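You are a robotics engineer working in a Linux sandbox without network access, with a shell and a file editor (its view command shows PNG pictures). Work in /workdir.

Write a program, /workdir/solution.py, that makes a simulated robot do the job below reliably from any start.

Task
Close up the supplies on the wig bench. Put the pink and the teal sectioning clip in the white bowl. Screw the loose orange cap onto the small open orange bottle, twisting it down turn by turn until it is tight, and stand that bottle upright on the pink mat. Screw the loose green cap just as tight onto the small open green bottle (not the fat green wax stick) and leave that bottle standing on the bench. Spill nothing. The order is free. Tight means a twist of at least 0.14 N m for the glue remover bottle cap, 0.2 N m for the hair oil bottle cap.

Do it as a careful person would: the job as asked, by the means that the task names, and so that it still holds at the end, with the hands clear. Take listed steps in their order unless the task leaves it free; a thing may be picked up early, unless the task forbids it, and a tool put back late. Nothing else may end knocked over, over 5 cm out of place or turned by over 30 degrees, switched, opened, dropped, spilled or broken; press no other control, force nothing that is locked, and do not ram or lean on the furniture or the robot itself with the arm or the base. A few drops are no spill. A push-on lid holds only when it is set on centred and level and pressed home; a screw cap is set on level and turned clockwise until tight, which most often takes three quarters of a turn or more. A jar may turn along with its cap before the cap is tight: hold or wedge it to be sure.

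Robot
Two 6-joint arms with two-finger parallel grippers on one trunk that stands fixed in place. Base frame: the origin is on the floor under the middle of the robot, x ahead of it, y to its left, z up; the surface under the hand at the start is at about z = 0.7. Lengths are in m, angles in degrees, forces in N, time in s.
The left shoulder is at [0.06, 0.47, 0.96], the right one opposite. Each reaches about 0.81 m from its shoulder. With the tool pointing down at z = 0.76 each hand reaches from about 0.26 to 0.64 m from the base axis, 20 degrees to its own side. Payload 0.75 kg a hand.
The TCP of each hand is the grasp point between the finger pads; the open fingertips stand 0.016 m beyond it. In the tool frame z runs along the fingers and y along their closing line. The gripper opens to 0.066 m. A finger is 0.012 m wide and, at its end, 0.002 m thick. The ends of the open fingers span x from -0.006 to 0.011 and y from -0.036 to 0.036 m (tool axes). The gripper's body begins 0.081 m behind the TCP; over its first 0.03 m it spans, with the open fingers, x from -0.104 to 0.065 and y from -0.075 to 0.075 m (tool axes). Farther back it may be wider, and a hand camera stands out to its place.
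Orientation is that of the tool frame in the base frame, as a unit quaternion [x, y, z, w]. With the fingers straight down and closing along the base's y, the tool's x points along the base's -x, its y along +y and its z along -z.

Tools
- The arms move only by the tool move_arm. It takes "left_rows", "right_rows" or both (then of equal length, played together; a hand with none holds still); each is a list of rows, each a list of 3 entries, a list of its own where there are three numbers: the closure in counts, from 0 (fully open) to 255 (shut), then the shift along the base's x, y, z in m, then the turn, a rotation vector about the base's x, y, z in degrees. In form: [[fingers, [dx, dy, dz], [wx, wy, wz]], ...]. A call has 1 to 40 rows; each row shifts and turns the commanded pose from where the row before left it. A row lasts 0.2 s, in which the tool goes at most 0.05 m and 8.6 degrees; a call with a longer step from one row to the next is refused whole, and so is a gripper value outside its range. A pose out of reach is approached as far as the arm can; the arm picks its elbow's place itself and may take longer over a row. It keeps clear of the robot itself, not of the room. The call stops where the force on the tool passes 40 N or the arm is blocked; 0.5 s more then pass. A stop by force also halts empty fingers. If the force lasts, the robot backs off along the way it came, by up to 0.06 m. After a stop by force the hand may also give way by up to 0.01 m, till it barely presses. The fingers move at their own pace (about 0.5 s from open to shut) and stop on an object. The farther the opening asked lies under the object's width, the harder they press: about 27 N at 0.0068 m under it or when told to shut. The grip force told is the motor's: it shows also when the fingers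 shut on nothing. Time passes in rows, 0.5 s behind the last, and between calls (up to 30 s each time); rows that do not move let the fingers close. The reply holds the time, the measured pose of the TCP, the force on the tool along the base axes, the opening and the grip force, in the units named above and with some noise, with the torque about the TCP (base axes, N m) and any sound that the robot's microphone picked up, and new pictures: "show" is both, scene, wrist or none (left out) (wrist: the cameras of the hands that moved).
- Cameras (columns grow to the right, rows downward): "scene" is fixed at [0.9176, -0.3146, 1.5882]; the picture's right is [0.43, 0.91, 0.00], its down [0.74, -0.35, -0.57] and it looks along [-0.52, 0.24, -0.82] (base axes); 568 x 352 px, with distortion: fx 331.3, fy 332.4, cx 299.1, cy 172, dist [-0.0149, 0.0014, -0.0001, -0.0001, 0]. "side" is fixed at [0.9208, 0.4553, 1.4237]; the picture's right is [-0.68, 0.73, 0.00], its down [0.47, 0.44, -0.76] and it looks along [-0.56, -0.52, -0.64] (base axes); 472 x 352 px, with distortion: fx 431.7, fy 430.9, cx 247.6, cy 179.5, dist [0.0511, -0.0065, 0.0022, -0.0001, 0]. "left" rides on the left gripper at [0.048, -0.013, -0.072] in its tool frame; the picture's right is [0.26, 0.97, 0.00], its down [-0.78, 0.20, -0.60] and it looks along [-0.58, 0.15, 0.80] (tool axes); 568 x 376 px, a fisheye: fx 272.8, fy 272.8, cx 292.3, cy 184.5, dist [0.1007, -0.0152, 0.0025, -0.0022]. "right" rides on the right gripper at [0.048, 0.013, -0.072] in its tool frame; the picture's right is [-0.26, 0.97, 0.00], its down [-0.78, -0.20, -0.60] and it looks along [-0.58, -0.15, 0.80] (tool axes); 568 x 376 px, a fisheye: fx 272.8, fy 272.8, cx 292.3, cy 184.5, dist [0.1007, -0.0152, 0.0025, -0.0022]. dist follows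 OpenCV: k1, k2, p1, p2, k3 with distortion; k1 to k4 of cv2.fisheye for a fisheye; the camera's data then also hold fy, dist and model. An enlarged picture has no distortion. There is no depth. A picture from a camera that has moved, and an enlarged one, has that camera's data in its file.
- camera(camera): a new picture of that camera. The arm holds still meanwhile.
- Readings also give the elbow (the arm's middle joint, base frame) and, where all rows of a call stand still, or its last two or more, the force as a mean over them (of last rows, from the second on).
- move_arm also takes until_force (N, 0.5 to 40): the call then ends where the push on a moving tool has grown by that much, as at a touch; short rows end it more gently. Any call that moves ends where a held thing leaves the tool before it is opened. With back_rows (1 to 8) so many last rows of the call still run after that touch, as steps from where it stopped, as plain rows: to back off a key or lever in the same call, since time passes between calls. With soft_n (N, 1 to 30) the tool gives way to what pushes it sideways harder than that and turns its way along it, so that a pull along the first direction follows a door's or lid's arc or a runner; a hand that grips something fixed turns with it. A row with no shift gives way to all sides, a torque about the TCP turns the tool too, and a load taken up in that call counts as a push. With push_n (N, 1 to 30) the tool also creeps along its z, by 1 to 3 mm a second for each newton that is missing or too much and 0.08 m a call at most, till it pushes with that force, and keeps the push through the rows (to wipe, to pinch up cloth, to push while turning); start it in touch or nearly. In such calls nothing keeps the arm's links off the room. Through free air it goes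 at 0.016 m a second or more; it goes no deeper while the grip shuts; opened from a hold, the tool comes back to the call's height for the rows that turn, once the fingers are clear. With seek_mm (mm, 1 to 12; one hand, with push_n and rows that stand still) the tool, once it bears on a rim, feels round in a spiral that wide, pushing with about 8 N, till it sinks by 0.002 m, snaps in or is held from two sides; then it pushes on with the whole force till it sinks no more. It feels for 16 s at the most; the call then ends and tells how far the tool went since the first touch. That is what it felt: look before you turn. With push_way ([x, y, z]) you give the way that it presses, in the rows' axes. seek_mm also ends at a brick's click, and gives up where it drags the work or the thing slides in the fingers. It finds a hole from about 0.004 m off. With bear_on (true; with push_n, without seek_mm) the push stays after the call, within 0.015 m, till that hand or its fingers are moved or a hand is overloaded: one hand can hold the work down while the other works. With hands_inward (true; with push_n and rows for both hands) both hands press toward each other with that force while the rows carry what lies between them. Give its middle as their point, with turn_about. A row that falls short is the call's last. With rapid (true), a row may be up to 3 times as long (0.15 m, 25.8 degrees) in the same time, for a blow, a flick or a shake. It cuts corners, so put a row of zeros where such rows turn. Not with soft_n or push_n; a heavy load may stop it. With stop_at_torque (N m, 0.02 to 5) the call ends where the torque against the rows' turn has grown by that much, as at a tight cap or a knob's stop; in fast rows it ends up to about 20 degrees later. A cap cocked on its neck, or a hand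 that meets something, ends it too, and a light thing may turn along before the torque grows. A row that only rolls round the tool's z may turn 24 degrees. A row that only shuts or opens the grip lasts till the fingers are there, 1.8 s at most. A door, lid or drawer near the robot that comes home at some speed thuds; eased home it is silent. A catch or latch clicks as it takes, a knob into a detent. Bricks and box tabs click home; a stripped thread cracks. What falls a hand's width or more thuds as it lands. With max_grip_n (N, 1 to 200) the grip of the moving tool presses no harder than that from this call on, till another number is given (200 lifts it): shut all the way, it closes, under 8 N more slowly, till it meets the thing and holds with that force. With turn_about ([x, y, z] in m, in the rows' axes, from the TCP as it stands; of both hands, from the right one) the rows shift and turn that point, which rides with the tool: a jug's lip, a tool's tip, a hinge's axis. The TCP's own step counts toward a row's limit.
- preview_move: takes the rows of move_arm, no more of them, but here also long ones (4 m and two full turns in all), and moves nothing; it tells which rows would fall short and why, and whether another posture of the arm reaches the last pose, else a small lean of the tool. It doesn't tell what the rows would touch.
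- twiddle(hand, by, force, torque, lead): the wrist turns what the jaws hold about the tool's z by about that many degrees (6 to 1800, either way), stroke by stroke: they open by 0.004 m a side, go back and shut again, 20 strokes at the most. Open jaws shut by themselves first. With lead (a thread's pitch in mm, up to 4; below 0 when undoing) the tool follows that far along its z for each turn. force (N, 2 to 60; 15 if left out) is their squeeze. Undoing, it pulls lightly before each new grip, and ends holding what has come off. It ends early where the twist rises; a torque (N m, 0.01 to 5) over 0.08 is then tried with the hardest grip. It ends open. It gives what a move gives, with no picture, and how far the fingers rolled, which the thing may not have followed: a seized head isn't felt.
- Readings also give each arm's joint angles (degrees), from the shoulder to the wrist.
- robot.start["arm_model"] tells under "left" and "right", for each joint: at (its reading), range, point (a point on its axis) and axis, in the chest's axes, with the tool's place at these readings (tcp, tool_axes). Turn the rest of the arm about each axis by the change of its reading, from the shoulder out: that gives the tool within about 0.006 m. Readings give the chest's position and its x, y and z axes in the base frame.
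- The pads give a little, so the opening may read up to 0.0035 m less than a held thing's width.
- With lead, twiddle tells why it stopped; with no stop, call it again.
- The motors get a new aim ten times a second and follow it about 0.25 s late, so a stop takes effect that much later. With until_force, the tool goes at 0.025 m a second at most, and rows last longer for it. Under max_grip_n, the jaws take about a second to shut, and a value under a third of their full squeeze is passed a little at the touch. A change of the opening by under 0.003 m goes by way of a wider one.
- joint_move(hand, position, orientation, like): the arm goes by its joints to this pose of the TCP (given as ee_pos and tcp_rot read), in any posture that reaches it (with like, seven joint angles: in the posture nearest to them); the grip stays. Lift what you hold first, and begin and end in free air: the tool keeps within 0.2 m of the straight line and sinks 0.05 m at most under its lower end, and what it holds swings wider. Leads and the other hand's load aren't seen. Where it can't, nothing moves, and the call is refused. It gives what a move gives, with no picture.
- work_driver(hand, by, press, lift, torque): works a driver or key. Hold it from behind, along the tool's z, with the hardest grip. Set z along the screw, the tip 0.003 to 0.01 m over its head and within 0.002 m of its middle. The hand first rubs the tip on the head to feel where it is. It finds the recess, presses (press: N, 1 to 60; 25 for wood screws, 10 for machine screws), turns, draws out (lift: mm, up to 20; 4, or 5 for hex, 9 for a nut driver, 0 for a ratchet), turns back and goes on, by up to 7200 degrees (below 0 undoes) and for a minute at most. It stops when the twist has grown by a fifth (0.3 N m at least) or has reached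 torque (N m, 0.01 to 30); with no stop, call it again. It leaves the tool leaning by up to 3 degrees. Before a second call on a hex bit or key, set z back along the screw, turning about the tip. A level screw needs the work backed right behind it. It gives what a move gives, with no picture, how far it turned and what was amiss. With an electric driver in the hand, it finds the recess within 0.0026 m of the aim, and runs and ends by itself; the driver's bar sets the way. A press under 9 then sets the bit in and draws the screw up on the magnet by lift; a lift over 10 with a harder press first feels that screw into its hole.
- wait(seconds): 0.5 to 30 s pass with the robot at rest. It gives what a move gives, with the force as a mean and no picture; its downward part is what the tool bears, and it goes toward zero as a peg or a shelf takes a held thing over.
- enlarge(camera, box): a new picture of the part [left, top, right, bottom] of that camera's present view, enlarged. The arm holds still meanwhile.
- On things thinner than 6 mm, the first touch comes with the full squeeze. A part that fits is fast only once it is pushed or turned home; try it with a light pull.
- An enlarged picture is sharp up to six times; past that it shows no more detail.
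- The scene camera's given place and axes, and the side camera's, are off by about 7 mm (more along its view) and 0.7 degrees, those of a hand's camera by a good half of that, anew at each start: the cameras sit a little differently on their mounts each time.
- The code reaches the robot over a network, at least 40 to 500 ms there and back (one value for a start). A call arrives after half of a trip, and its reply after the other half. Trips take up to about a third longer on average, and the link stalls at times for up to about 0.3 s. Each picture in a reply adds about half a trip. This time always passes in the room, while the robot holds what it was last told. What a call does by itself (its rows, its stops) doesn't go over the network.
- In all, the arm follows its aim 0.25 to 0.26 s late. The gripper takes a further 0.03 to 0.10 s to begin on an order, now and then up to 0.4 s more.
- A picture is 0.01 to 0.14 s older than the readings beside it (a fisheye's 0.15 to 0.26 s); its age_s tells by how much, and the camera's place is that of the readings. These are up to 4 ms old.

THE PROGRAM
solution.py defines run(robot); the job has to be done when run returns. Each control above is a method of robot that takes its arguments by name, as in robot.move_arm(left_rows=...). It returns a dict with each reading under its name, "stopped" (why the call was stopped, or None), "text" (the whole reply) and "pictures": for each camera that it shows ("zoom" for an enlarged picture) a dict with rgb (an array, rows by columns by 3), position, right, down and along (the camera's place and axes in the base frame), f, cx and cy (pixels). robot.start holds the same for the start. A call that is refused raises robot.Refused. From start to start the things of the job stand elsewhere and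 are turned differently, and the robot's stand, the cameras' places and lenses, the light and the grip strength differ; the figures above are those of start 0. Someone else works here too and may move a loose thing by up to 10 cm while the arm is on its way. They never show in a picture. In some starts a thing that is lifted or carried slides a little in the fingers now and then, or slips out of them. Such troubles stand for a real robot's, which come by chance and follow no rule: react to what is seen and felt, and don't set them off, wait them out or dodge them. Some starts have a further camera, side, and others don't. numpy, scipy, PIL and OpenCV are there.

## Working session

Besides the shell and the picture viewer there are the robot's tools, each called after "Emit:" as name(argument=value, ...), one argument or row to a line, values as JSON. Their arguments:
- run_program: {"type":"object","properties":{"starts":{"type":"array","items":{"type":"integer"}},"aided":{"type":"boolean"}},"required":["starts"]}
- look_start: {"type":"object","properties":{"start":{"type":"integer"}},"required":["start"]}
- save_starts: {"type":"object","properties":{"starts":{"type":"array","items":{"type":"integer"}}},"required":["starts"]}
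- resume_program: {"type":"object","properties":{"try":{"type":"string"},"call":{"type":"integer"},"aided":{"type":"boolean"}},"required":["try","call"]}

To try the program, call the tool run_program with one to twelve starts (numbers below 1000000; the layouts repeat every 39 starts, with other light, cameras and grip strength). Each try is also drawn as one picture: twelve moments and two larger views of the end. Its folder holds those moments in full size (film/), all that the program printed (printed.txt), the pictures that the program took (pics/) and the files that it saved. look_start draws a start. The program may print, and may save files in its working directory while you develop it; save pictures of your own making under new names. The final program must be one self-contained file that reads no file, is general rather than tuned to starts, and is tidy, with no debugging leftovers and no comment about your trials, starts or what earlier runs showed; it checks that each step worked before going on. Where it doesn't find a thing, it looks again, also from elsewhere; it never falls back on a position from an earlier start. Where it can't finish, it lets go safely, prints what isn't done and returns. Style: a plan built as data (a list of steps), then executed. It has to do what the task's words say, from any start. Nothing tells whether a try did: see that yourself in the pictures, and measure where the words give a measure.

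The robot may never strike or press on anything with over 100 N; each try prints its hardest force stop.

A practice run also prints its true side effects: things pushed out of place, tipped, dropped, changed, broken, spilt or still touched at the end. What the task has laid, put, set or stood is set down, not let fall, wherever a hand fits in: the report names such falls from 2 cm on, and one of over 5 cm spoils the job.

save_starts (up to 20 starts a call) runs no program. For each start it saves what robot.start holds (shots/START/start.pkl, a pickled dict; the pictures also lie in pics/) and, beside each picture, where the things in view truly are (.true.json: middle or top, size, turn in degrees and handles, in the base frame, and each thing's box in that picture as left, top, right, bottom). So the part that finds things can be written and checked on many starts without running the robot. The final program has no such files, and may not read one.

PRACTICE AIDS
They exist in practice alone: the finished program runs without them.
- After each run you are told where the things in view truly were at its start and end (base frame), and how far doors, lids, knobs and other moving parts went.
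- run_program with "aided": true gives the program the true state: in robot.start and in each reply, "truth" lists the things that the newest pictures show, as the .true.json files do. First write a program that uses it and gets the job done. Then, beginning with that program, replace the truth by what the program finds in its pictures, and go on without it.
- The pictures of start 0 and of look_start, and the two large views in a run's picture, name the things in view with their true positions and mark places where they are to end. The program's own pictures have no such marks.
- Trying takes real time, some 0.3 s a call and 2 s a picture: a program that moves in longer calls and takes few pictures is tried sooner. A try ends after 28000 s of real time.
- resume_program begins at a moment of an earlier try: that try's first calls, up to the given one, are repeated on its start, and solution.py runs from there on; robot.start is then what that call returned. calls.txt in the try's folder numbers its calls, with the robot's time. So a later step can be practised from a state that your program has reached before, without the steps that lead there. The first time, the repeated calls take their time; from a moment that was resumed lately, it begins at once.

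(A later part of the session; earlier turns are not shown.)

```bash
cd /workdir && cat src/35_things.py src/40_arm.py
```

```text
# ---------------------------------------------------------------- the things

@dataclass(eq=False)
class Shape:
    """A kind of thing. Its frame has the origin in the middle of the underside; a clip's x runs to its tip.

    probes are groups of (points, colour or None for its own, wanted) that tell it in a picture; for
    round things their x points to the camera. balls (x, y, z, radius) stand for it when it is carried.
    """
    name: str
    outline: Callable
    points: np.ndarray
    probes: list
    balls: np.ndarray = None
    width: float = 0.0
    opening: float = FULL_OPENING
    tolerance: float = 0.0007

    def __post_init__(self):
        self.radius, self.height = norm(self.points[:, :2]).max(), self.points[:, 2].max()


CAP = Shape(
    "cap", cap_outline, ring(CAP_RADIUS, (0, CAP_HEIGHT / 2, CAP_HEIGHT)),
    [(np.r_[ring(0.007, [CAP_HEIGHT], range(0, 360, 60)), ring(0.009, [0.007], (-40, 0, 40))], None, True),
     (ring(0.019, [0], (-40, 0, 40)), None, False),
     (ring(0.019, [CAP_HEIGHT + 0.003], (140, 180, 220)), None, False),
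     *[(ring(0.019, [0.008], (side * 65, side * 90, side * 115)), None, False) for side in (-1, 1)],
     (np.r_[ring(0.026, [0], range(-90, 91, 30)), ring(0.026, [CAP_HEIGHT], range(90, 271, 30))], "plain", True)],
    balls=np.array([[0, 0, 0.008, 0.014]]), width=2 * CAP_RADIUS, opening=0.044)
BOTTLE = Shape(
    "bottle", bottle_outline, np.r_[ring(BOTTLE_RADIUS, np.linspace(0, 0.068, 6)), CAP.points + SCREWED * UP],
    [(ring(BOTTLE_RADIUS - 0.002, (0.018, 0.028, 0.038, 0.047), (-40, 0, 40)), None, True),
     (ring(BOTTLE_RADIUS - 0.002, [0.066], (-50, -17, 17, 50)), "white", True),
     (np.r_[ring(0.025, (0.015, 0.04), (-90, 90)), ring(0.023, [0], (-45, 0, 45))], None, False),
     (ring(0.012, (0.106, 0.116), (120, 180, 240)), None, False)],
    balls=lattice([0], [0], (0.014, 0.036, 0.058, 0.08), [0.019]), width=2 * BOTTLE_RADIUS, opening=0.06)
CLOSED_BOTTLE, BOTTLE_BODY = replace(BOTTLE, outline=closed_outline), replace(BOTTLE, outline=body_outline)
BOWL = Shape(
    "bowl", bowl_outline,
    np.concatenate([ring(radius, [height], range(0, 360, 10))
                    for radius, height in np.linspace((BOWL_FOOT_RADIUS, 0), (BOWL_RADIUS, BOWL_HEIGHT), 5)]),
    [(np.r_[ring(0.056, [BOWL_HEIGHT], range(0, 360, 20)), ring(0.03, [0.04], range(0, 360, 60))], None, True),
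     (ring(0.075, [BOWL_HEIGHT], range(80, 281, 20)), None, False),
     (ring(0.085, [0], range(-60, 61, 20)), "wood", True)],
    tolerance=0.0018)
CLIP = Shape(
    "clip", clip_outline, filled(np.concatenate([*clip_corners(-1), *clip_corners(1)])),
    [*[(lattice(np.linspace(0, end * 0.048, 7), [0], [0.009]), None, True) for end in (-1, 1)],
     *[(lattice(span(0.048, 0.016), [side * 0.024], [0.008]), None, False) for side in (-1, 1)],
     *[(lattice((end * 0.075, end * 0.087), [0], [0.008]), None, False) for end in (-1, 1)],
     (lattice(span(0.048, 0.024), (-0.028, 0.028), [0.008]), "plain", True)],
    balls=lattice(span(0.045, 0.015), [0], [0.009], [0.013]), width=0.015, opening=0.027, tolerance=0.0009)


@dataclass(eq=False)
class Thing:
    colour: str
    shape: Shape
    pose: Pose = None  # None till it is found
    base: "Thing" = None  # what it has been put in or on
    home: Pose = None  # where it was first seen

    def __str__(self):
        return f"the {self.colour} {self.shape.name}"

    def points(self):
        return self.pose(self.shape.points)

    def drop(self):
        """Notes that it is to be looked for on the bench under its last place."""
        self.pose, self.base = upright(over(self.pose.p, 0), bearing(self.pose.R[:, 0])), None

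    def candidates(self, views, spots):
        """The likeliest places for it among the spots, as (score, pose), the best first."""
        colours = {colour or self.colour for _, colour, _ in self.shape.probes}
        masks = [{colour: view.mask(colour) for colour in colours} for view in views]
        middle = spots + self.shape.probes[0][0][0, 2] * UP
        hints = sum(pick(mask[self.colour] * view.free, view.project(middle)) for view, mask in zip(views, masks))
        spots = spots[hints > 0.3 * np.maximum(sum(view.sees(middle) for view in views), 1)]
        yaws = np.arange(0.0, 180, 5) if self.shape is CLIP else np.zeros(1)
        spots, yaws = np.repeat(spots, len(yaws), 0), np.tile(yaws, len(spots))
        scores = np.ones(len(spots))
        for local, colour, wanted in self.shape.probes:
            hits, seen = 0.0, 0.0
            for view, mask in zip(views, masks):
                angles = (yaws if self.shape is CLIP else bearing(view.pose.p - spots))[:, None]
                pixels = view.project(spots[:, None] + local[:, :1] * heading(angles)
                                      + local[:, 1:2] * heading(angles + 90) + local[:, 2:] * UP)
                free, coloured = pick(view.free, pixels), pick(mask[colour or self.colour], pixels)
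                hits, seen = hits + free * (coloured if wanted else 1 - coloured), seen + free
            scores *= ((hits + (0.025 if wanted else 0.04)) / (seen + 0.05)).mean(1) ** (0.6 if colour else 1)
            spots, yaws, scores = (part[scores > 0.15] for part in (spots, yaws, scores))
        found = []
        while len(scores) and len(found) < 3:
            best = scores.argmax()
            found.append((scores[best], upright(spots[best], yaws[best])))
            others = (apart(spots, spots[best]) > 0.06) & (scores > 0.5 * found[0][0])
            spots, yaws, scores = (part[others] for part in (spots, yaws, scores))
        return found

    def fit(self, view, pose, leeway, doubt=0.2):
        """Its pose in the view, near the given one, and the share of its outline found.

        A clip is taken to lie the other way round if that fits better by `doubt`.
        """
        if self.shape is not CLIP:
            return fit_outline(view, self.shape.outline, self.colour, pose, leeway, self.shape.tolerance)
        same, reverse = (fit_outline(view, CLIP.outline, self.colour, start, (*leeway[:3], 0, 0, 6), CLIP.tolerance)
                         for start in (pose, pose.rolled(180)))
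        return reverse if reverse[1] > same[1] + doubt else same

    def overflow(self, view, pose):
        """The share of the patch of its colour that lies outside it in this pose."""
        outside = view.unmasked().without([replace(self, pose=pose)], 0.002).free > 0
        labels = patches(view.mask(self.colour))
        patch = np.isin(labels, labels[~outside]) & (labels > 0)
        return np.sum(patch & outside) / max(patch.sum(), 1)

    def cord_in(self, view):
        """The points round it, in its own frame, at which the view shows a cord: dark, grey and long."""
        steps = span(0.09, 0.001)
        points = lattice(steps, steps, [0.004]).reshape(len(steps), -1, 3)
        pixels = view.project(self.pose(points))
        seen = pick(view.free, pixels) > 0.99
        levels = np.log(pick(blur(view.rgb.astype(np.float32), 1.5), pixels) + 3)
        red, green, blue = np.moveaxis(levels - np.median(levels[seen], 0), -1, 0)
        grey = (blue - red > 0.25 + 0.25 * green) & (blue - red < 0.6) & (np.abs(red + blue - 2 * green) < 0.25)
        cord = opened(erode(dilate(seen & grey & (green < -0.42), 5), 5), 3)
        labels = patches(dilate(cord, 5)) * cord
        cord = np.isin(labels, labels[gaps(points, CLIP_FOOT) > 0.02]) & (labels > 0)
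        return points[::3, ::3][cord[::3, ::3]]


# ---------------------------------------------------------------- the arms

UPPER_ARM, FOREARM, HAND, CRANK = 0.30585, 0.3, 0.19974, 11.227
JOINT_LOW = np.array([-170, -100, 20, -170, -100, -172])
JOINT_HIGH = np.array([170, 68, 172, 170, 122, 172])
FINGER_CORNERS = np.array([[-0.004, 0, 0.017], [0.011, 0, 0.017], [-0.004, 0.004, 0.017], [0.011, 0.004, 0.017],
                           [-0.03, 0, -0.06], [0.024, 0, -0.06], [-0.03, 0.04, -0.06], [0.024, 0.04, -0.06],
                           [0.02, 0.024, -0.03]])
FINGER_BALLS = np.array([[0.003, 0.001, 0.011, 0.006], [0.003, 0.004, 0, 0.008], [0.002, 0.008, -0.015, 0.013],
                         [0, 0.013, -0.032, 0.018], [-0.003, 0.02, -0.055, 0.026]])
HAND_BALLS = np.array([[0.048, 0.01, -0.08, 0.022], [0, 0.055, -0.1, 0.025], [0, 0.02, -0.1, 0.03]])
WRIST_BALLS = np.array([[-0.08, 0, -0.11, 0.03], [0, 0, -0.14, 0.04], [0, 0, -0.2, 0.04]])
TRAVEL_HEIGHT, STEADYING_HEIGHT = 0.16, 0.058
SHORTFALL = re.compile(r"out of reach.*?row (\d+).*?short by ([\d.]+) m and ([\d.]+) degrees")
# The likely size of an arm's flaws: six joint offsets, three sags, and the shift (mm) and turn of the map.
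FLAW_SIZES = np.array([1.5, 1.5, 1.5, 3, 3, 3, 0.7, 0.7, 0.5, 10, 10, 3, 0.2, 0.2, 0.7])
SIGHTING_ERROR = np.array([1.5, 1.5, 1.2, 0.3, 0.3, 0.3])


def tool_axes(yaw, lean=0.0, roll=0.0):
    """Fingers down, then swung by `lean` toward the heading `yaw`, then rolled about themselves."""
    return about_z(yaw) @ about_y(180 - lean) @ about_z(roll)


def between(start, end, count):
    """Poses on the straight way from start to end, without the start."""
    change = start.change_to(end)
    return [start.nudged(change * share) for share in np.arange(1, count + 1) / count]


def strides(start, end, shift, angle):
    """How many steps it takes from start to end, with no more than that shift and that angle in each."""
    return int(max(norm(end.p - start.p) / shift, norm(turn_of(end.R @ start.R.T)) / angle)) + 1


def traced(poses, shift=0.015, angle=8):
    """The way through these poses in short steps."""
    steps = poses[:1]
    for start, end in zip(poses, poses[1:]):
        steps += between(start, end, strides(start, end, shift, angle))
    return steps


def sideways(tool):
    return tool.R[2, 2] > -0.3


def hand_balls(opening):
    """Balls (x, y, z, radius) in the tool frame that make up a hand."""
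    half = np.r_[FINGER_BALLS + [0, opening / 2, 0, 0], HAND_BALLS]
    return np.r_[half, half * [1, -1, 1, 1], WRIST_BALLS]


OPEN_HAND = hand_balls(FULL_OPENING)


def placed(balls, pose):
    return np.c_[pose(balls[:, :3]), balls[:, 3]]


def surfaces(balls):
    """Points on each of the balls."""
    return balls[:, None, :3] + balls[:, None, 3:] * unit(lattice(*[(-1, 0, 1)] * 3))


def levers(joints):
    """How far the upper arm, the forearm and the hand each stand out."""
    return np.sin(np.radians(np.cumsum(joints[[1, 2, 4]]) + [CRANK, 0, 0])) * [UPPER_ARM, FOREARM, HAND]


def joint_errors(joints, flaws):
    """How far each joint truly lies from its reading."""
    elbow, wrist, tip = levers(joints)
    return flaws[:6] + [0, flaws[6] * (3 * elbow + 2 * wrist + tip), flaws[7] * (3 * wrist + 1.5 * tip), 0, flaws[8] * 5 * tip, 0]


def joint_lags(joints):
    """How far each joint trails its command when it goes down and when it goes up."""
    elbow, wrist, tip = levers(joints)
    return np.array([[-0.15, -1.55 - 5 * elbow, -0.8 + 2 * tip, -0.2, -0.25 - 2 * tip, -0.2],
                     [0.15, 0.6 - 1.9 * (elbow + wrist + tip), 0.15 + tip, 0.2, 0.25 - tip, 0.2]])


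class Arm:
    """One arm. Poses are those on the bench map unless they are called motor poses."""

    def __init__(self, link, side):
        self.link, self.side = link, side
        self.mirror = -1 if side == "left" else 1
        self.shoulder = np.array([0.06, -0.47 * self.mirror, 0.96])
        self.flaws, self.sightings, self.footing = np.zeros(len(FLAW_SIZES)), [], upright(np.zeros(3))
        self.aim = self.reading()
        self.trim = np.zeros((2, 6))
        self.opening = FULL_OPENING
        self.mount = None  # the camera in the tool frame
        self.held, self.load = None, None  # the carried thing, and its pose in the tool frame

    def read(self, name):
        return np.array(self.link.readings[f"{self.side}_{name}"])

    def reading(self):
        return Pose(self.read("ee_pos"), Rotation.from_quat(self.read("tcp_rot")).as_matrix())

    def azimuth(self, point):
        return bearing(point - self.shoulder)

    def pose(self):
        joints = self.inverse(self.reading())
        return self.footing @ self.forward(joints + joint_errors(joints, self.flaws))

    def joints(self, pose):
        """The joint readings at which the tool truly has this pose."""
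        joints = self.inverse(self.footing.inverse() @ pose)
        return joints - joint_errors(joints - self.flaws[:6], self.flaws)

    def found_at(self, pose):
        """Notes where the tool truly is now, and works out the arm's flaws from all such sightings."""
        self.sightings = [(joints, seen) for joints, seen in self.sightings if norm(seen.p - pose.p) > 0.04]
        self.sightings.append((self.inverse(self.reading()), pose))
        pivot = upright([0.45, 0, BENCH])

        def footing(flaws):
            return pivot.nudged(flaws[9:]) @ pivot.inverse()

        def misses(flaws):
            base = footing(flaws)
            return np.array([seen.change_to(base @ self.forward(joints + joint_errors(joints, flaws))) / SIGHTING_ERROR
                             for joints, seen in self.sightings])

        for softness in (8, 3, 2):
            trust = 1 / np.hypot(1, norm(misses(self.flaws)) / softness)[:, None]
            self.flaws = least_squares(lambda x: np.r_[(trust * misses(x)).ravel(), x / FLAW_SIZES], self.flaws, max_nfev=3).x
        self.footing = footing(self.flaws)

    def forward(self, joints):
        base = about_z(self.mirror * joints[0])
        upper, fore = base @ about_y(joints[1] + CRANK), base @ about_y(joints[1] + joints[2])
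        axes = fore @ about_z(self.mirror * joints[3]) @ about_y(joints[4]) @ about_z(self.mirror * joints[5])
        return Pose(self.shoulder + UPPER_ARM * upper[:, 2] + FOREARM * fore[:, 2] + HAND * axes[:, 2], axes)

    def inverse(self, motor):
        wrist = motor.p - HAND * motor.R[:, 2] - self.shoulder
        reach = norm(wrist)
        raised, dropped = (np.degrees(np.arccos(min((a * a + reach * reach - b * b) / (2 * a * reach), 1)))
                           for a, b in ((UPPER_ARM, FOREARM), (FOREARM, UPPER_ARM)))
        upper, fore = tilt_of(wrist / reach) - raised, tilt_of(wrist / reach) + dropped
        rest = (about_z(bearing(wrist)) @ about_y(fore)).T @ motor.R
        sign = 1 if rest[0, 2] >= 0 else -1
        roll, bend = bearing(sign * rest[:, 2]), sign * tilt_of(rest[:, 2])
        twist = bearing(((about_z(roll) @ about_y(bend)).T @ rest)[:, 0])
        return np.array([self.mirror * bearing(wrist), upper - CRANK, fore - upper + CRANK,
                         self.mirror * roll, bend, self.mirror * twist])

    def reaches(self, pose, spare=0.0):
        joints = self.joints(pose.shifted(spare * heading(self.azimuth(pose.p))))
        bend = -joints[4] if sideways(pose) else joints[4]
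        if bend < 12 or np.any((joints < JOINT_LOW) | (joints > JOINT_HIGH)):
            return False
        x, _, z, radius = placed(OPEN_HAND, self.forward(joints)).T
        clearance = np.hypot(np.maximum(x - TRUNK_FRONT, 0), np.maximum(z - TRUNK_TOP, 0)) - radius
        return clearance.min() > TRUNK_MARGIN + 1.3 * spare

    def way_out(self, tool):
        """Where the fingers are just clear of what they were round, and where the hand is clear of everything."""
        near = tool.along(-0.035)
        rise = max(BENCH + TRAVEL_HEIGHT - near.p[2], 0)
        high = near.shifted(rise * UP) if sideways(tool) else near.along(rise / tool.R[2, 2])
        wrist = high.along(-HAND).p - self.shoulder
        return near, high.shifted(-unit(wrist) * np.clip(norm(wrist) - 0.58, 0, 0.015))

    def strain(self, pose):
        """A cost for a twisted wrist and a stretched arm."""
        joints = self.joints(pose)
        return (0.3 * (joints[5] / 90) ** 2 + 0.3 * (joints[3] / 45) ** 2
                + max(joints[1] - 62, 0) ** 2 / 30 + max(45 - joints[2], 0) ** 2 / 400)

    def lookout(self, inward, distance=0.33, lean=-10):
        """A pose high over the bench, turned by that angle toward the other arm."""
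        yaw = self.mirror * inward
        return Pose(over(self.shoulder + distance * heading(yaw), 0.32), tool_axes(yaw, lean))

    def send(self, aims):
        """Commands these motor poses one after the other, as far as the arm can follow."""
        steps, closure = [self.aim], int(round(255 * (1 - self.opening / FULL_OPENING)))
        for aim in aims:
            steps += between(steps[-1], aim, strides(steps[-1], aim, 0.048, 8.3))
        for index in range(0, len(steps) - 1, 40):
            part = steps[index:index + 41]
            changes = [start.change_to(end) for start, end in zip(part, part[1:])]
            rows = [[closure, (change[:3] / 1000).tolist(), change[3:].tolist()] for change in changes]
            self.aim = part[-1]
            short = SHORTFALL.search(self.move("move_arm", **{f"{self.side}_rows": rows}))
            if short:
                row = int(short[1]) - 1
                sizes = norm(changes[row].reshape(2, 3))
                missing = sizes @ [1000 * float(short[2]), float(short[3])] / (sizes @ sizes + 1e-9)
                self.aim = part[row].nudged(changes[row] * max(1 - missing, 0))
                return

    def move(self, name, **arguments):
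        reply = self.link.call(name, **arguments)
        if self.held:
            self.held.pose = self.pose() @ self.load
        if reply["stopped"]:
            self.aim = self.reading()
            raise Trouble(f"the {self.side} arm {reply['stopped'].split(';')[0]}")
        if self.held and not self.grips(self.held):
            raise Trouble(f"{self.held} has left the fingers")
        return reply["text"]

    def glide(self, goal, speed=0.06, free=True):
        """Goes straight to the goal, leading each joint by its lag. In free air it learns the lags."""
        start, end = self.reading(), self.forward(self.joints(goal))
        count = strides(start, end, 0.2 * speed, 6)
        before = self.inverse(start)
        lag, aims = self.inverse(self.aim) - before, []
        for pose in between(start, end, count):
            joints = self.inverse(pose)
            rising, moving = joints > before, np.abs(joints - before) * count > 0.04
            lag = np.where(moving, np.choose(rising, joint_lags(joints) + self.trim), lag)
            aims.append(self.forward(joints + lag))
            before = joints
        self.send(aims + aims[-1:])
        if free and norm(self.reading().p - end.p) > 0.014:
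            raise Trouble(f"the {self.side} hand met something")
        reached = self.inverse(self.reading())
        for j in np.flatnonzero(moving & (free and not self.bears())):
            self.trim[int(rising[j]), j] += np.clip(joints[j] - reached[j], -0.6, 0.6)
        self.trim = np.clip(self.trim, -0.9, 0.9)

    def bears(self):
        """Whether more pushes up on the hand than the joints' friction accounts for."""
        return self.read("ft_force")[2] > 17

    def rest(self):
        """Takes the lead off the joints, so that they do not creep on."""
        joints = self.inverse(self.reading())
        self.send([self.forward(joints + (joint_lags(joints) + self.trim).mean(0))])

    def is_at(self, goal, tolerance):
        pose = self.pose()
        return norm((pose.p - goal.p) * [1, 1, 0.7]) < tolerance and norm(turn_of(pose.R @ goal.R.T)) < 800 * tolerance

    def settle(self, goal, tolerance=0.0015, speed=0.06):
        for _ in range(6):
            self.glide(goal, speed)
            if self.is_at(goal, tolerance) or self.bears():
                break
        self.rest()

    def swing(self, goal):
        """Goes by the joints, through free air."""
        joints = self.joints(goal)
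        joints += np.choose(joints > self.inverse(self.reading()), joint_lags(joints))
        aim = self.forward(joints)
        self.move("joint_move", hand=self.side, position=aim.p.tolist(), like=np.insert(joints, 2, 0).tolist(),
                  orientation=Rotation.from_matrix(aim.R).as_quat().tolist())
        self.aim, self.trim = aim, np.zeros((2, 6))

    def press(self, depth):
        """Bears down on what is under the hand, by aiming that far below it."""
        self.send([self.aim.shifted(-depth * UP)])

    def twist(self, angle):
        """Rolls the hand clockwise and returns the torque that is read against it."""
        self.send([self.aim.rolled(angle)])
        return -self.read("moment") @ self.reading().R[:, 2]

    def grip(self, opening):
        if opening != self.opening:
            self.opening = opening
            self.send([self.aim])

    def grips(self, thing):
        narrowest = 2 * NECK_RADIUS if thing.shape.name == "bottle" else thing.shape.width
        return narrowest - 0.005 < self.read("width") < thing.shape.width + 0.002

    def steadied(self):
        """The pose of the bottle that stands on the bench between the fingers."""
        pose = self.pose() @ self.load
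        return upright(pose.along(STEADYING_HEIGHT).p - STEADYING_HEIGHT * UP, bearing(pose.R[:, 0]))

    def fingers(self):
        """Points all through each finger."""
        corners = FINGER_CORNERS + [0, self.read("width") / 2 - 0.0005, 0]
        return [self.pose()(filled(corners * [1, side, 1])) for side in (1, -1)]

    def body(self):
        """Points on each of the balls that make up the arm."""
        pose, elbow = self.pose(), self.read("elbow")
        links = np.r_[np.linspace(self.shoulder, elbow, 7), np.linspace(elbow, pose.along(-HAND).p, 7)]
        return np.r_[surfaces(np.c_[links, np.full(len(links), 0.05)]), pose(surfaces(hand_balls(self.read("width"))))]


class Link:
    """The calls to the robot, and its latest readings."""

    def __init__(self, robot):
        self.robot, self.readings = robot, robot.start

    def call(self, name, **arguments):
        try:
            reply = getattr(self.robot, name)(**arguments)
        except self.robot.Refused as refusal:
            raise Trouble(f"{name} was refused: {refusal}") from refusal
        if "left_ee_pos" in reply:
            self.readings = reply
        return reply
```

```bash
cd /workdir && cat src/50_eyes.py src/60_planner.py
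```

```text
# ---------------------------------------------------------------- looking

LEAST_MATCH = 0.2
LEAST_SUPPORT = {"cap": 0.6, "bottle": 0.5, "bowl": 0.5, "clip": 0.65}
# How far a thing may be from where it is thought to be: shifts in mm and turns in degrees.
ROUGHLY, CLOSELY, IN_HAND = (8, 8, 1.5, 0.5, 0.5, 0), (4, 4, 2.5, 0.5, 0.5, 0), (5, 5, 5, 4, 4, 0)


class Eyes:
    """Takes the pictures, and keeps the bench map and the poses of the things and the hands up to date."""

    def __init__(self, link, arms, things):
        self.link, self.arms, self.things = link, {arm.side: arm for arm in arms}, things
        self.bench, self.wood, self.viewpoints = Bench(), {}, []
        pictures = link.readings["pictures"]
        middle = over(np.mean([arm.pose().p for arm in arms], 0) + [0.15, 0, 0], 0)
        for arm in arms:
            view = View(pictures[arm.side])
            tool, _ = fit_outline(view, finger_outline, "dark", arm.pose(), (6, 6, 6, 0, 0, 0))
            arm.mount = tool.inverse() @ view.pose
        self.latest = {camera: self.view_of(pictures[camera], camera) for camera in ("scene", *self.arms)}
        for camera, view in self.latest.items():
            view.wood = self.wood[camera] = self.bench.wood_tone(view, middle)
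        self.map_bench(self.latest["scene"], middle)

    def view_of(self, picture, camera):
        view = View(picture, camera)
        view.wood = self.wood.get(camera, view.wood)
        if camera in self.arms:
            view.pose = self.arms[camera].pose() @ self.arms[camera].mount
        for side, arm in self.arms.items():
            for part in arm.fingers() if side == camera else arm.body():
                view.hide(part, 0 if side == camera else 0.001)
        return view

    def enlarged(self, camera, centre, half):
        size = self.latest[camera].free.shape[::-1]
        centre = np.clip(centre, 0, size)
        box = np.clip([centre - half, centre + half], 0, size).astype(int).ravel().tolist()
        return self.view_of(self.link.call("enlarge", camera=camera, box=box)["pictures"]["zoom"], camera)

    def zoom(self, camera, point, radius):
        """An enlarged picture of what lies within that radius of the point."""
        lens = copy.copy(self.latest[camera])
        if camera in self.arms:
            lens.pose = self.arms[camera].pose() @ self.arms[camera].mount
        return self.enlarged(camera, lens.project(point), max(radius * lens.scale(point), 24))

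    def map_bench(self, scene, middle):
        size = np.array(scene.free.shape[::-1])
        half = 0.22 * scene.scale(middle) * size / size[0]
        for centre in scene.project(middle) + 2 * half * lattice((-1, 0, 1), (-1, 0, 1)):
            if np.all((centre > -half / 2) & (centre < size + half / 2)):
                self.bench.add(self.enlarged("scene", centre, half + 4))

    def known(self):
        return [thing for thing in self.things if thing.pose]

    def contents(self, base):
        return [thing for thing in self.things if base and thing.base is base]

    def view(self, camera, mapping=False):
        """A new picture. That of a hand's camera also tells where the hand is."""
        view = self.latest[camera] = self.view_of(self.link.call("camera", camera=camera)["pictures"][camera], camera)
        if camera in self.arms:
            arm, bare = self.arms[camera], view.without(self.known())
            share, matched = self.bench.register(bare)
            tool = bare.pose @ arm.mount.inverse()
            if share > LEAST_MATCH:
                arm.found_at(tool)
                # Seen twice from one viewpoint, the floor would match as well as the bench.
                if mapping and arm.is_at(tool, 0.004) and all(apart(bare.pose.p, p) > 0.04 for p in self.viewpoints):
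                    self.viewpoints.append(bare.pose.p)
                    self.bench.extend(matched)
                    self.bench.add(bare)
            view.pose = arm.pose() @ arm.mount
        return view

    def close_look(self, camera, thing, pose):
        shape = thing.shape
        view = self.zoom(camera, pose.along(shape.height / 2).p, max(shape.radius, shape.height / 2) + 0.02)
        return view.without([arm.held for arm in self.arms.values() if arm.side == camera and arm.held not in (None, thing)])

    def confirm(self, thing, views, candidates):
        """Takes the thing to be the best of the candidates whose outline shows in a close look, if any does."""
        best = 0.0
        for score, pose in candidates:
            showing = [view for view in views if score > best and view.sees(pose(thing.shape.points)).mean() > 0.8]
            for view in sorted(showing, key=lambda view: -view.scale(pose.p))[:2]:
                look = self.close_look(view.camera, thing, pose)
                fitted, support = thing.fit(look, pose, ROUGHLY, 0.05)
                if thing.shape is CLIP:
                    support -= min(2 * thing.overflow(look, fitted), 0.3)
                if support > max(LEAST_SUPPORT[thing.shape.name], best / score):
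                    best = score * support
                    self.note(thing, fitted)
                    break
        return best > 0

    def find(self, thing, views):
        """Looks for the thing where it was, and then wherever the views show something like it."""
        if thing.base:
            return thing.shape is CAP or any(self.shows_inside(view, thing) for view in views)
        others = [other for other in self.known() if other is not thing and other.shape is not BOWL and not other.base]
        views = [view.without(others) for view in views]
        spots = lattice(np.arange(0.15, 0.82, 0.003), np.arange(-0.75, 0.6, 0.003), [BENCH])
        if thing.pose:
            if self.confirm(thing, views, [(1, thing.pose)]):
                return True
            spots = spots[apart(spots, thing.pose.p) < 0.35]
        return self.confirm(thing, views, thing.candidates(views, spots))

    def note(self, thing, pose):
        """Notes where the thing stands; it keeps its height, and what is in or on it goes along."""
        pose = upright(over(pose.p, thing.pose.p[2] - BENCH if thing.pose else 0), bearing(pose.R[:, 0]))
        for other in self.contents(thing):
            other.pose = other.pose.shifted(pose.p - thing.pose.p)
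        thing.pose, thing.home = pose, thing.home or pose

    def survey(self, things):
        """Looks for the things with every camera. Returns those that did not show."""
        views = [self.view(camera, mapping=True) for camera in self.latest]
        missing = [thing for thing in things if not self.find(thing, views)]
        for view in views:
            self.bench.learn(view, self.known())
        return missing

    def shows_inside(self, view, clip):
        """Whether the view shows the clip's colour inside its bowl."""
        disc = lattice(span(0.045, 0.003), span(0.045, 0.003), [0.04])
        pixels = view.project(clip.base.pose(disc[norm(disc[:, :2]) < 0.045]))
        return pick(view.mask(clip.colour) * view.free, pixels).mean() > 0.06

    def locate(self, view, thing, leeway):
        pose, support = thing.fit(view, thing.pose, leeway)
        surprise = max(1000 * apart(pose.p, thing.pose.p) / max(leeway[0], 4) - 1, 0)
        if support < 0.75 * LEAST_SUPPORT[thing.shape.name] + 0.12 * surprise:
            raise Trouble(f"{thing} does not show where it should be")
        return pose

    def measure(self, arm, thing, leeway=CLOSELY):
        """The pose in which the hand's camera shows the thing."""
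        expected, pose = thing.pose, self.locate(self.close_look(arm.side, thing, thing.pose), thing, leeway)
        self.note(thing, pose)
        if pose.R[:, 0] @ expected.R[:, 0] < 0:
            raise Trouble(f"{thing} lies the other way round")
        return pose

    def take_height(self, arm, thing):
        """Works out how high the hand is from a thing on the bench, for a camera that sees little of the map."""
        seen = self.locate(self.close_look(arm.side, thing, thing.pose), thing, (8, 8, 6, 1.5, 1.5, 0))
        arm.found_at(upright(over(seen.p, 0), bearing(seen.R[:, 0])) @ seen.inverse() @ arm.pose())

    def load_of(self, arm):
        """How the carried thing sits in the fingers; a bottle may have slid down and swung in them."""
        thing = arm.held
        look = self.close_look(arm.side, thing, thing.pose)
        seen, best = thing.fit(look, thing.pose, IN_HAND)
        if best < 0.6 and thing.shape.name == "bottle":
            for slide, swing in lattice((0.012, 0.024, 0.036), (0, -12, 12)):
                guess = thing.pose @ Pose((LABEL_TOP - slide) * UP, about_y(swing)).along(-LABEL_TOP)
                pose, support = thing.fit(look, guess, IN_HAND)
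                best, seen = max((best, seen), (support - 0.15, pose), key=first)
        return arm.pose().inverse() @ seen if best > 0.9 * LEAST_SUPPORT[thing.shape.name] else arm.load

    def cap_over(self, holder, cap):
        """The cap's pose in the frame of the bottle that this hand steadies, as that hand's camera shows them."""
        bottle = replace(holder.held, pose=holder.steadied(), shape=BOTTLE_BODY if cap.base else BOTTLE)
        view = self.zoom(holder.side, bottle.pose.along(SEATED).p, 0.04).unmasked()
        bottle = self.locate(view, bottle, (2, 2, 2, 0.7, 0.7, 0))
        view.hide(bottle(ring(NECK_RADIUS, (NECK_FOOT, BOTTLE_HEIGHT))), 0.0005)
        if cap.base:
            return bottle.inverse() @ self.locate(view, replace(cap, pose=bottle.along(SCREWED)), (0.5, 0.5, 3, 2, 2, 0))
        return bottle.inverse() @ self.locate(view, cap, (4, 4, 3, 2, 2, 0))


# ---------------------------------------------------------------- choosing holds, places and ways

def hold(contact, pad, lean, yaw=0.0, cant=0.0):
    """The tool pose, in a thing's frame, that puts this point of the pads on that point of the thing."""
    axes = about_z(yaw) @ turn([cant, 0, 0]) @ tool_axes(0, lean)
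    return Pose(contact - axes @ pad, axes)


PAD_END, PAD_MIDDLE = np.array([0.003, 0, 0.01]), np.array([0.003, 0, 0.004])
HOLDS = {
    "bottle": [(abs(lean - 15) / 100, hold(0.048 * UP, PAD_MIDDLE, lean)) for lean in (0, 15, 30, 45)],
    "cap": [(lean / 150, hold(0.009 * UP, PAD_END, lean)) for lean in (0, 12, 24, 35, 45)],
    "clip": [(15 * abs(place + 0.012) + 800 * (place + 0.012) ** 2 + abs(lean) / 100 + abs(cant) / 6,
              hold([place, 0, 0.0085 - max(place, 0) / 30 + abs(cant) / 4000], PAD_END, lean, yaw, cant))
             for place, lean, yaw, cant in lattice(np.arange(-0.028, 0.04, 0.016), span(30, 15), (0, 180), span(12, 12))]}
SIDE_HOLD = hold(STEADYING_HEIGHT * UP, [0, 0, 0.008], 80)
TWIST_HOLD = hold(0.009 * UP, [0.001, 0, 0.009], 0)
TWIST_STEP = 6
# Half the length and half the width of what a clip, and the fingers round it, cover of the bench.
CLIP_FOOT, FINGERS_FOOT = (0.055, 0.0075), (0.007, 0.013)


def gaps(points, foot):
    """How far the points lie outside a footprint round the origin."""
    return norm(np.maximum(np.abs(points[..., :2]) - foot, 0))


def dragged(track, foot):
    """How far a footprint pushes a cord whose points would else take this track past it."""
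    return np.max(norm(track - track[-1]) * (gaps(track, foot) == 0), initial=0)


def hover(goal):
    """Where a thing is brought, level, before it is lowered to the goal."""
    return upright(goal.p + (0.018 + 0.0006 * tilt_of(goal.R[:, 2])) * UP, bearing(goal.R[:, 0]))


class Room:
    """What a hand must keep clear of, and what lies low enough that it merely should."""

    def __init__(self, bench, bodies):
        self.tall = cKDTree(np.concatenate([bench.tall_points(), *(body.reshape(-1, 3) for body in bodies)]))
        self.low = cKDTree(bench.low_points())

    def crowding(self, balls, poses, least=0.002, headroom=0.008):
        """A cost for how close the balls come to anything in these poses."""
        centres = np.array([pose(balls[:, :3]) for pose in poses])
        tall, low = ((tree.query(centres, distance_upper_bound=0.1)[0] - balls[:, 3]).min(0) for tree in (self.tall, self.low))
        if tall.min() < least:
            return np.inf
        return 2 * np.sum(np.maximum(1 - tall / 0.025, 0) ** 2) + 0.5 * np.sum(np.clip(1 - low / headroom, 0, 2))


@dataclass
class Station:
    """Where a bottle stands while one hand steadies it, along the pose's x, and the other turns its cap."""
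    cost: float
    pose: Pose = None
    holder: Arm = None
    twister: Arm = None

    def points(self):
        tool, hand = self.pose @ SIDE_HOLD, surfaces(hand_balls(BOTTLE.opening)).reshape(-1, 3)
        return np.r_[self.pose(BOTTLE.points), tool(hand), tool.along(-0.035)(hand)]


class Planner:
    """Goals for a thing are lists of (cost, its pose); a round thing may be turned in any of them."""

    def __init__(self, arms, eyes):
        self.arms, self.eyes, self.bench = arms, eyes, eyes.bench

    def room(self, *ignored, station=None):
        loose = [thing for thing in self.eyes.known() if not (thing.shape is CAP and thing.base)]
        bodies = [thing.points() for thing in loose if thing not in ignored]
        bodies += [arm.body() for arm in self.arms if arm.held and arm not in ignored]
        return Room(self.bench, bodies + ([station.points()] if station else []))

    def effort(self, arm, tool, opening, room, spare=0.006):
        """The cost of bringing the open hand to this pose and away again."""
        near, high = arm.way_out(tool)
        if not (arm.reaches(tool, spare) and arm.reaches(near, spare) and arm.reaches(high)):
            return np.inf
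        return arm.strain(tool) + room.crowding(hand_balls(opening), [tool, tool.along(-0.018), near, *between(near, high, 4)])

    def easiest(self, arm, thing, grasp, goals, room):
        """The goal that is easiest for this arm with this hold: (cost, pose)."""
        best = np.inf, None
        for cost, goal in sorted(goals, key=first):
            if cost < best[0] and apart(goal.p, arm.shoulder) < 0.75:
                yaws = arm.azimuth(goal.p) + span(90, 15)
                poses = [goal] if thing.shape is CLIP else [upright(goal.p, yaw) for yaw in yaws]
                for pose in poses if tilt_of(goal.R[:, 2]) < 10 or arm.reaches(hover(goal) @ grasp, 0.006) else ():
                    best = min(best, (cost + self.effort(arm, pose @ grasp, thing.shape.opening, room), pose), key=first)
        return best

    def takings(self, arm, thing, room):
        """The ways for the arm to take the thing, as (cost, its pose, hold), the easiest first."""
        return sorted([(*self.easiest(arm, thing, grasp, [(cost, thing.pose)], room), grasp)
                       for cost, grasp in HOLDS[thing.shape.name]], key=first)

    def fetching(self, arm, thing, room):
        return self.takings(arm, thing, room)[0][0]

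    def holds(self, thing):
        """The possible ways for either arm to take the thing, as (cost, arm, hold), the easiest first."""
        room = self.room(thing)
        ways = [(cost, arm, grasp) for arm in self.arms for cost, pose, grasp in self.takings(arm, thing, room) if pose]
        if not ways:
            raise Trouble(f"neither hand can take {thing}")
        return sorted(ways, key=first)

    def draws(self, clip, cord):
        """Moves over the bench that free the clip, or back it off to make room: (cost, move, the cord's track past it)."""
        bare, draws = self.bench.bare(), []
        hooked = cord[:, 0] < CLIP_HINGE[0]
        for angle, length, yaw in itertools.product(range(0, 360, 15), range(35, 120, 15), range(-60, 61, 30)):
            move = upright(length / 1000 * heading(angle), yaw)
            track = np.array([pose.inverse()(cord) for pose in between(upright(np.zeros(3)), move, 12)])
            gap = gaps(track, CLIP_FOOT)
            if gap[-1].min() > 0.005 or (angle, length, yaw) == (180, 50, 0):
                margin = pick(bare, self.bench.cells((clip.pose @ move)(CLIP.balls[:, :3]))).min()
                cost = length / 100 + abs(yaw) / 30 + 100 * max(0.02 - margin, 0) + 600 * max(-margin, 0)
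                cost += 900 * max(0.016 - gap[-1].min(), 0) + 0.15 * np.sum(gap.min(0) == 0)
                draws.append((cost + 150 * dragged(track[:, hooked] - CLIP_HINGE, (0.005, 0.015)), move, track))
        return sorted(draws, key=first)

    def drawing(self, clip, cord):
        """The best (arm, hold, move) to draw the clip clear of the cord with."""
        room, draws, least, best = self.room(clip), self.draws(clip, cord), np.inf, None
        holds = [(cost + 3e5 * max(0.012 - gaps(cord - grasp(PAD_END), (0.007, 0.011)).min(), 0) ** 2, arm, grasp)
                 for cost, arm, grasp in self.holds(clip)]
        for (holding, arm, grasp), (cost, move, track) in itertools.product(sorted(holds, key=first)[:16], draws):
            end = clip.pose @ move @ grasp
            if holding + cost < least and arm.reaches(end, 0.006):
                cost += holding + 150 * dragged(track - grasp(PAD_END), FINGERS_FOOT)
                if cost < least:
                    balls = np.r_[hand_balls(CLIP.opening), placed(CLIP.balls, grasp.inverse())]
                    cost += (room.crowding(balls, traced([clip.pose @ grasp, end]))
                             + self.effort(arm, end, CLIP.opening, room)) / 2
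                    least, best = min((least, best), (cost, (arm, grasp, move)), key=first)
        if not best:
            raise Trouble(f"there is no room to draw {clip} away from the cord")
        return best

    def transfer(self, thing, goals, arms, ignored=(), station=None):
        """The best (arm, pose of the thing, hold) to take it with and put it at a goal, or None."""
        least, best = np.inf, None
        for arm in arms:
            there = self.room(thing, *ignored, station=station)
            for cost, pose, grasp in self.takings(arm, thing, self.room(thing, station=station)):
                if cost < least:
                    cost += self.easiest(arm, thing, grasp, goals, there)[0]
                    least, best = min((least, best), (cost, (arm, pose, grasp)), key=first)
        return best

    def route(self, arm, end):
        """Poses for the hand to pass on its way to that one; it keeps low if it can."""
        start, balls = arm.pose(), hand_balls(arm.read("width"))
        if arm.held:
            balls = np.r_[balls, placed(arm.held.shape.balls, arm.load)]
        ends = [Pose(pose.p, about_z(-arm.azimuth(pose.p)) @ pose.R) for pose in (start, end)]
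        middles = between(*ends, 4)[:3]
        if abs(arm.joints(end)[5] - arm.joints(start)[5]) > 170:
            middles += [Pose(middles[1].p, about_z(180) @ middles[1].R)]
        bends = [(0, pose) for pose in middles[1::2]] + list(itertools.product((-0.14, -0.09, -0.05, 0.05, 0.09, 0.14), middles))
        room, least, best = self.room(arm, arm.held), np.inf, None
        lowest = min(start.p[2] + 0.015, BENCH + 0.2) if arm.held else min(start.p[2], end.p[2])
        caution = 50 if arm.held and arm.held.shape is BOTTLE else 20
        for rise, (aside, bend) in itertools.product((0, 0.015, 0.045, 0.075, 0.11), bends):
            cost = 10 * rise + caution * max(lowest + rise - end.p[2], 0) + 6 * abs(aside)
            if cost < least:
                point = bend.p + aside * heading(bearing(end.p - start.p) + 90)
                poses = [start, Pose(point, about_z(arm.azimuth(point)) @ bend.R), end]
                poses = [pose.shifted(max(lowest + rise - pose.p[2], 0) * UP) for pose in poses] + [end]
                way = traced([start, *poses])[1:]
                cost += 0.3 * sum(room.crowding(balls, [pose], -0.005, 0.03) for pose in way[1:])
                if cost < least and all(arm.reaches(pose, -0.004) for pose in way):
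                    least, best = cost, poses
        if not best:
            raise Trouble(f"the {arm.side} hand finds no free way")
        return best

    def spots(self, thing, clearance, station=None):
        """Goals on the bare bench with that much room round the thing, cheaper the nearer they are."""
        points = self.bench.ground[::3, ::3][self.bench.bare()[::3, ::3] > thing.shape.radius + 0.012]
        gaps = self.room(thing, *self.arms, station=station).tall.query(points + 0.02 * UP)[0]
        yaws = bearing(thing.pose.R[:, 0]) + (span(135, 45) if thing.shape is CLIP else np.zeros(1))
        return [(8 * apart(point, thing.pose.p), upright(point, yaw))
                for point in points[gaps > thing.shape.radius + clearance] for yaw in yaws]

    def handy_spots(self, thing):
        """A few goals on the bare bench to take the thing from anew; best where either hand can."""
        room, spots = self.room(thing), sorted(self.spots(thing, 0.035), key=first)
        shared = sorted(spots, key=lambda spot: max(apart(spot[1].p, arm.shoulder) for arm in self.arms))
        return [(sum(min(self.fetching(arm, replace(thing, pose=pose), room), 8) for arm in self.arms), pose)
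                for _, pose in shared[:30] + spots[:120:10]]

    def mat_spots(self, thing):
        """Goals on the mat, cheaper the nearer they are to its middle and the farther from its edge and from a cord."""
        depth, room = np.minimum(self.bench.mat(), self.bench.depth(~self.bench.corded())), self.room(thing)
        points, depth = self.bench.ground[depth > 0.026] + MAT_HEIGHT * UP, depth[depth > 0.026]
        if not len(points):
            raise Trouble("no free place shows on the mat")
        costs = 2000 * np.maximum(0.056 - depth, 0) ** 2 + 100 * apart(points, points.mean(0)) ** 2
        return [(cost + room.crowding(thing.shape.balls + [0, 0, 0.02, 0.01], [upright(point)]), upright(point))
                for cost, point in list(zip(costs, points))[::len(points) // 150 + 1]]

    def bowl_spots(self, clip, bowl):
        """A clip is too long to lie flat in the bowl: its tip goes on the floor and its handle on the rim."""
        leaning = [Pose(np.array([-0.015, aside, 0.036]), about_y(29)) for aside in (-0.016, -0.011, 0.011, 0.016)]
        goals = [(60 * abs(pose.p[1]), upright(bowl.pose.p, yaw) @ pose) for yaw in range(0, 360, 15) for pose in leaning]
        for other in self.eyes.contents(bowl):
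            lying = cKDTree(other.points())
            goals = [(cost, goal) for cost, goal in goals if lying.query(goal(CLIP.balls[:, :3]))[0].min() > 0.01]
        room = self.room(clip, bowl, *self.eyes.contents(bowl))
        return [(cost + room.crowding(CLIP.balls, [goal, hover(goal)]), goal) for cost, goal in goals]

    def stroke(self, twister, cap):
        """The rolls of the hand, about the seated cap, that make up one stroke."""
        room, rolls = self.room(twister, cap.base), span(96, TWIST_STEP)
        costs = [self.effort(twister, cap.pose @ TWIST_HOLD.rolled(roll), CAP.opening, room, 0) for roll in rolls]
        for count in (19, 13, 8):
            totals = [sum(costs[index:index + count]) for index in range(len(rolls) - count + 1)]
            if min(totals) < np.inf:
                return rolls[np.argmin(totals):][:count]
        raise Trouble(f"the {twister.side} hand cannot turn {cap} there")

    def station(self, bottle, cap, *ignored):
        """The best station for the bottle, were the ignored things gone."""
        room, best = self.room(bottle, *ignored, *([cap] if cap.base else [])), Station(np.inf)
        points = self.bench.ground[::2, ::2][self.bench.bare()[::2, ::2] > BOTTLE_RADIUS + 0.008]
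        spots = sorted([(0.0, bottle.pose.p)] + [(1 + 2 * apart(point, bottle.pose.p), point) for point in points], key=first)
        for holder, twister in itertools.permutations(self.arms):
            fetching = 0.0 if cap.base else min(self.fetching(twister, cap, self.room(cap, bottle, *ignored)), 5)
            for cost, point in spots:
                cost += fetching + (0.0 if cap.base else 40 * max(0.12 - apart(point, cap.pose.p), 0))
                if cost < best.cost and apart(point, twister.shoulder) < 0.6 and apart(point, holder.shoulder) < 0.73:
                    cost += room.crowding(BOTTLE.balls[1:], [upright(point)])
                    for pose in [upright(point, holder.azimuth(point) + yaw) for yaw in span(50, 10)]:
                        total = cost + self.effort(holder, pose @ SIDE_HOLD, BOTTLE.opening, room)
                        if total < best.cost:
                            total += self.effort(twister, pose.along(SEATED) @ TWIST_HOLD, CAP.opening, room, 0.012)
                        if total < best.cost:
                            best = Station(total, pose, holder, twister)
        return best
```

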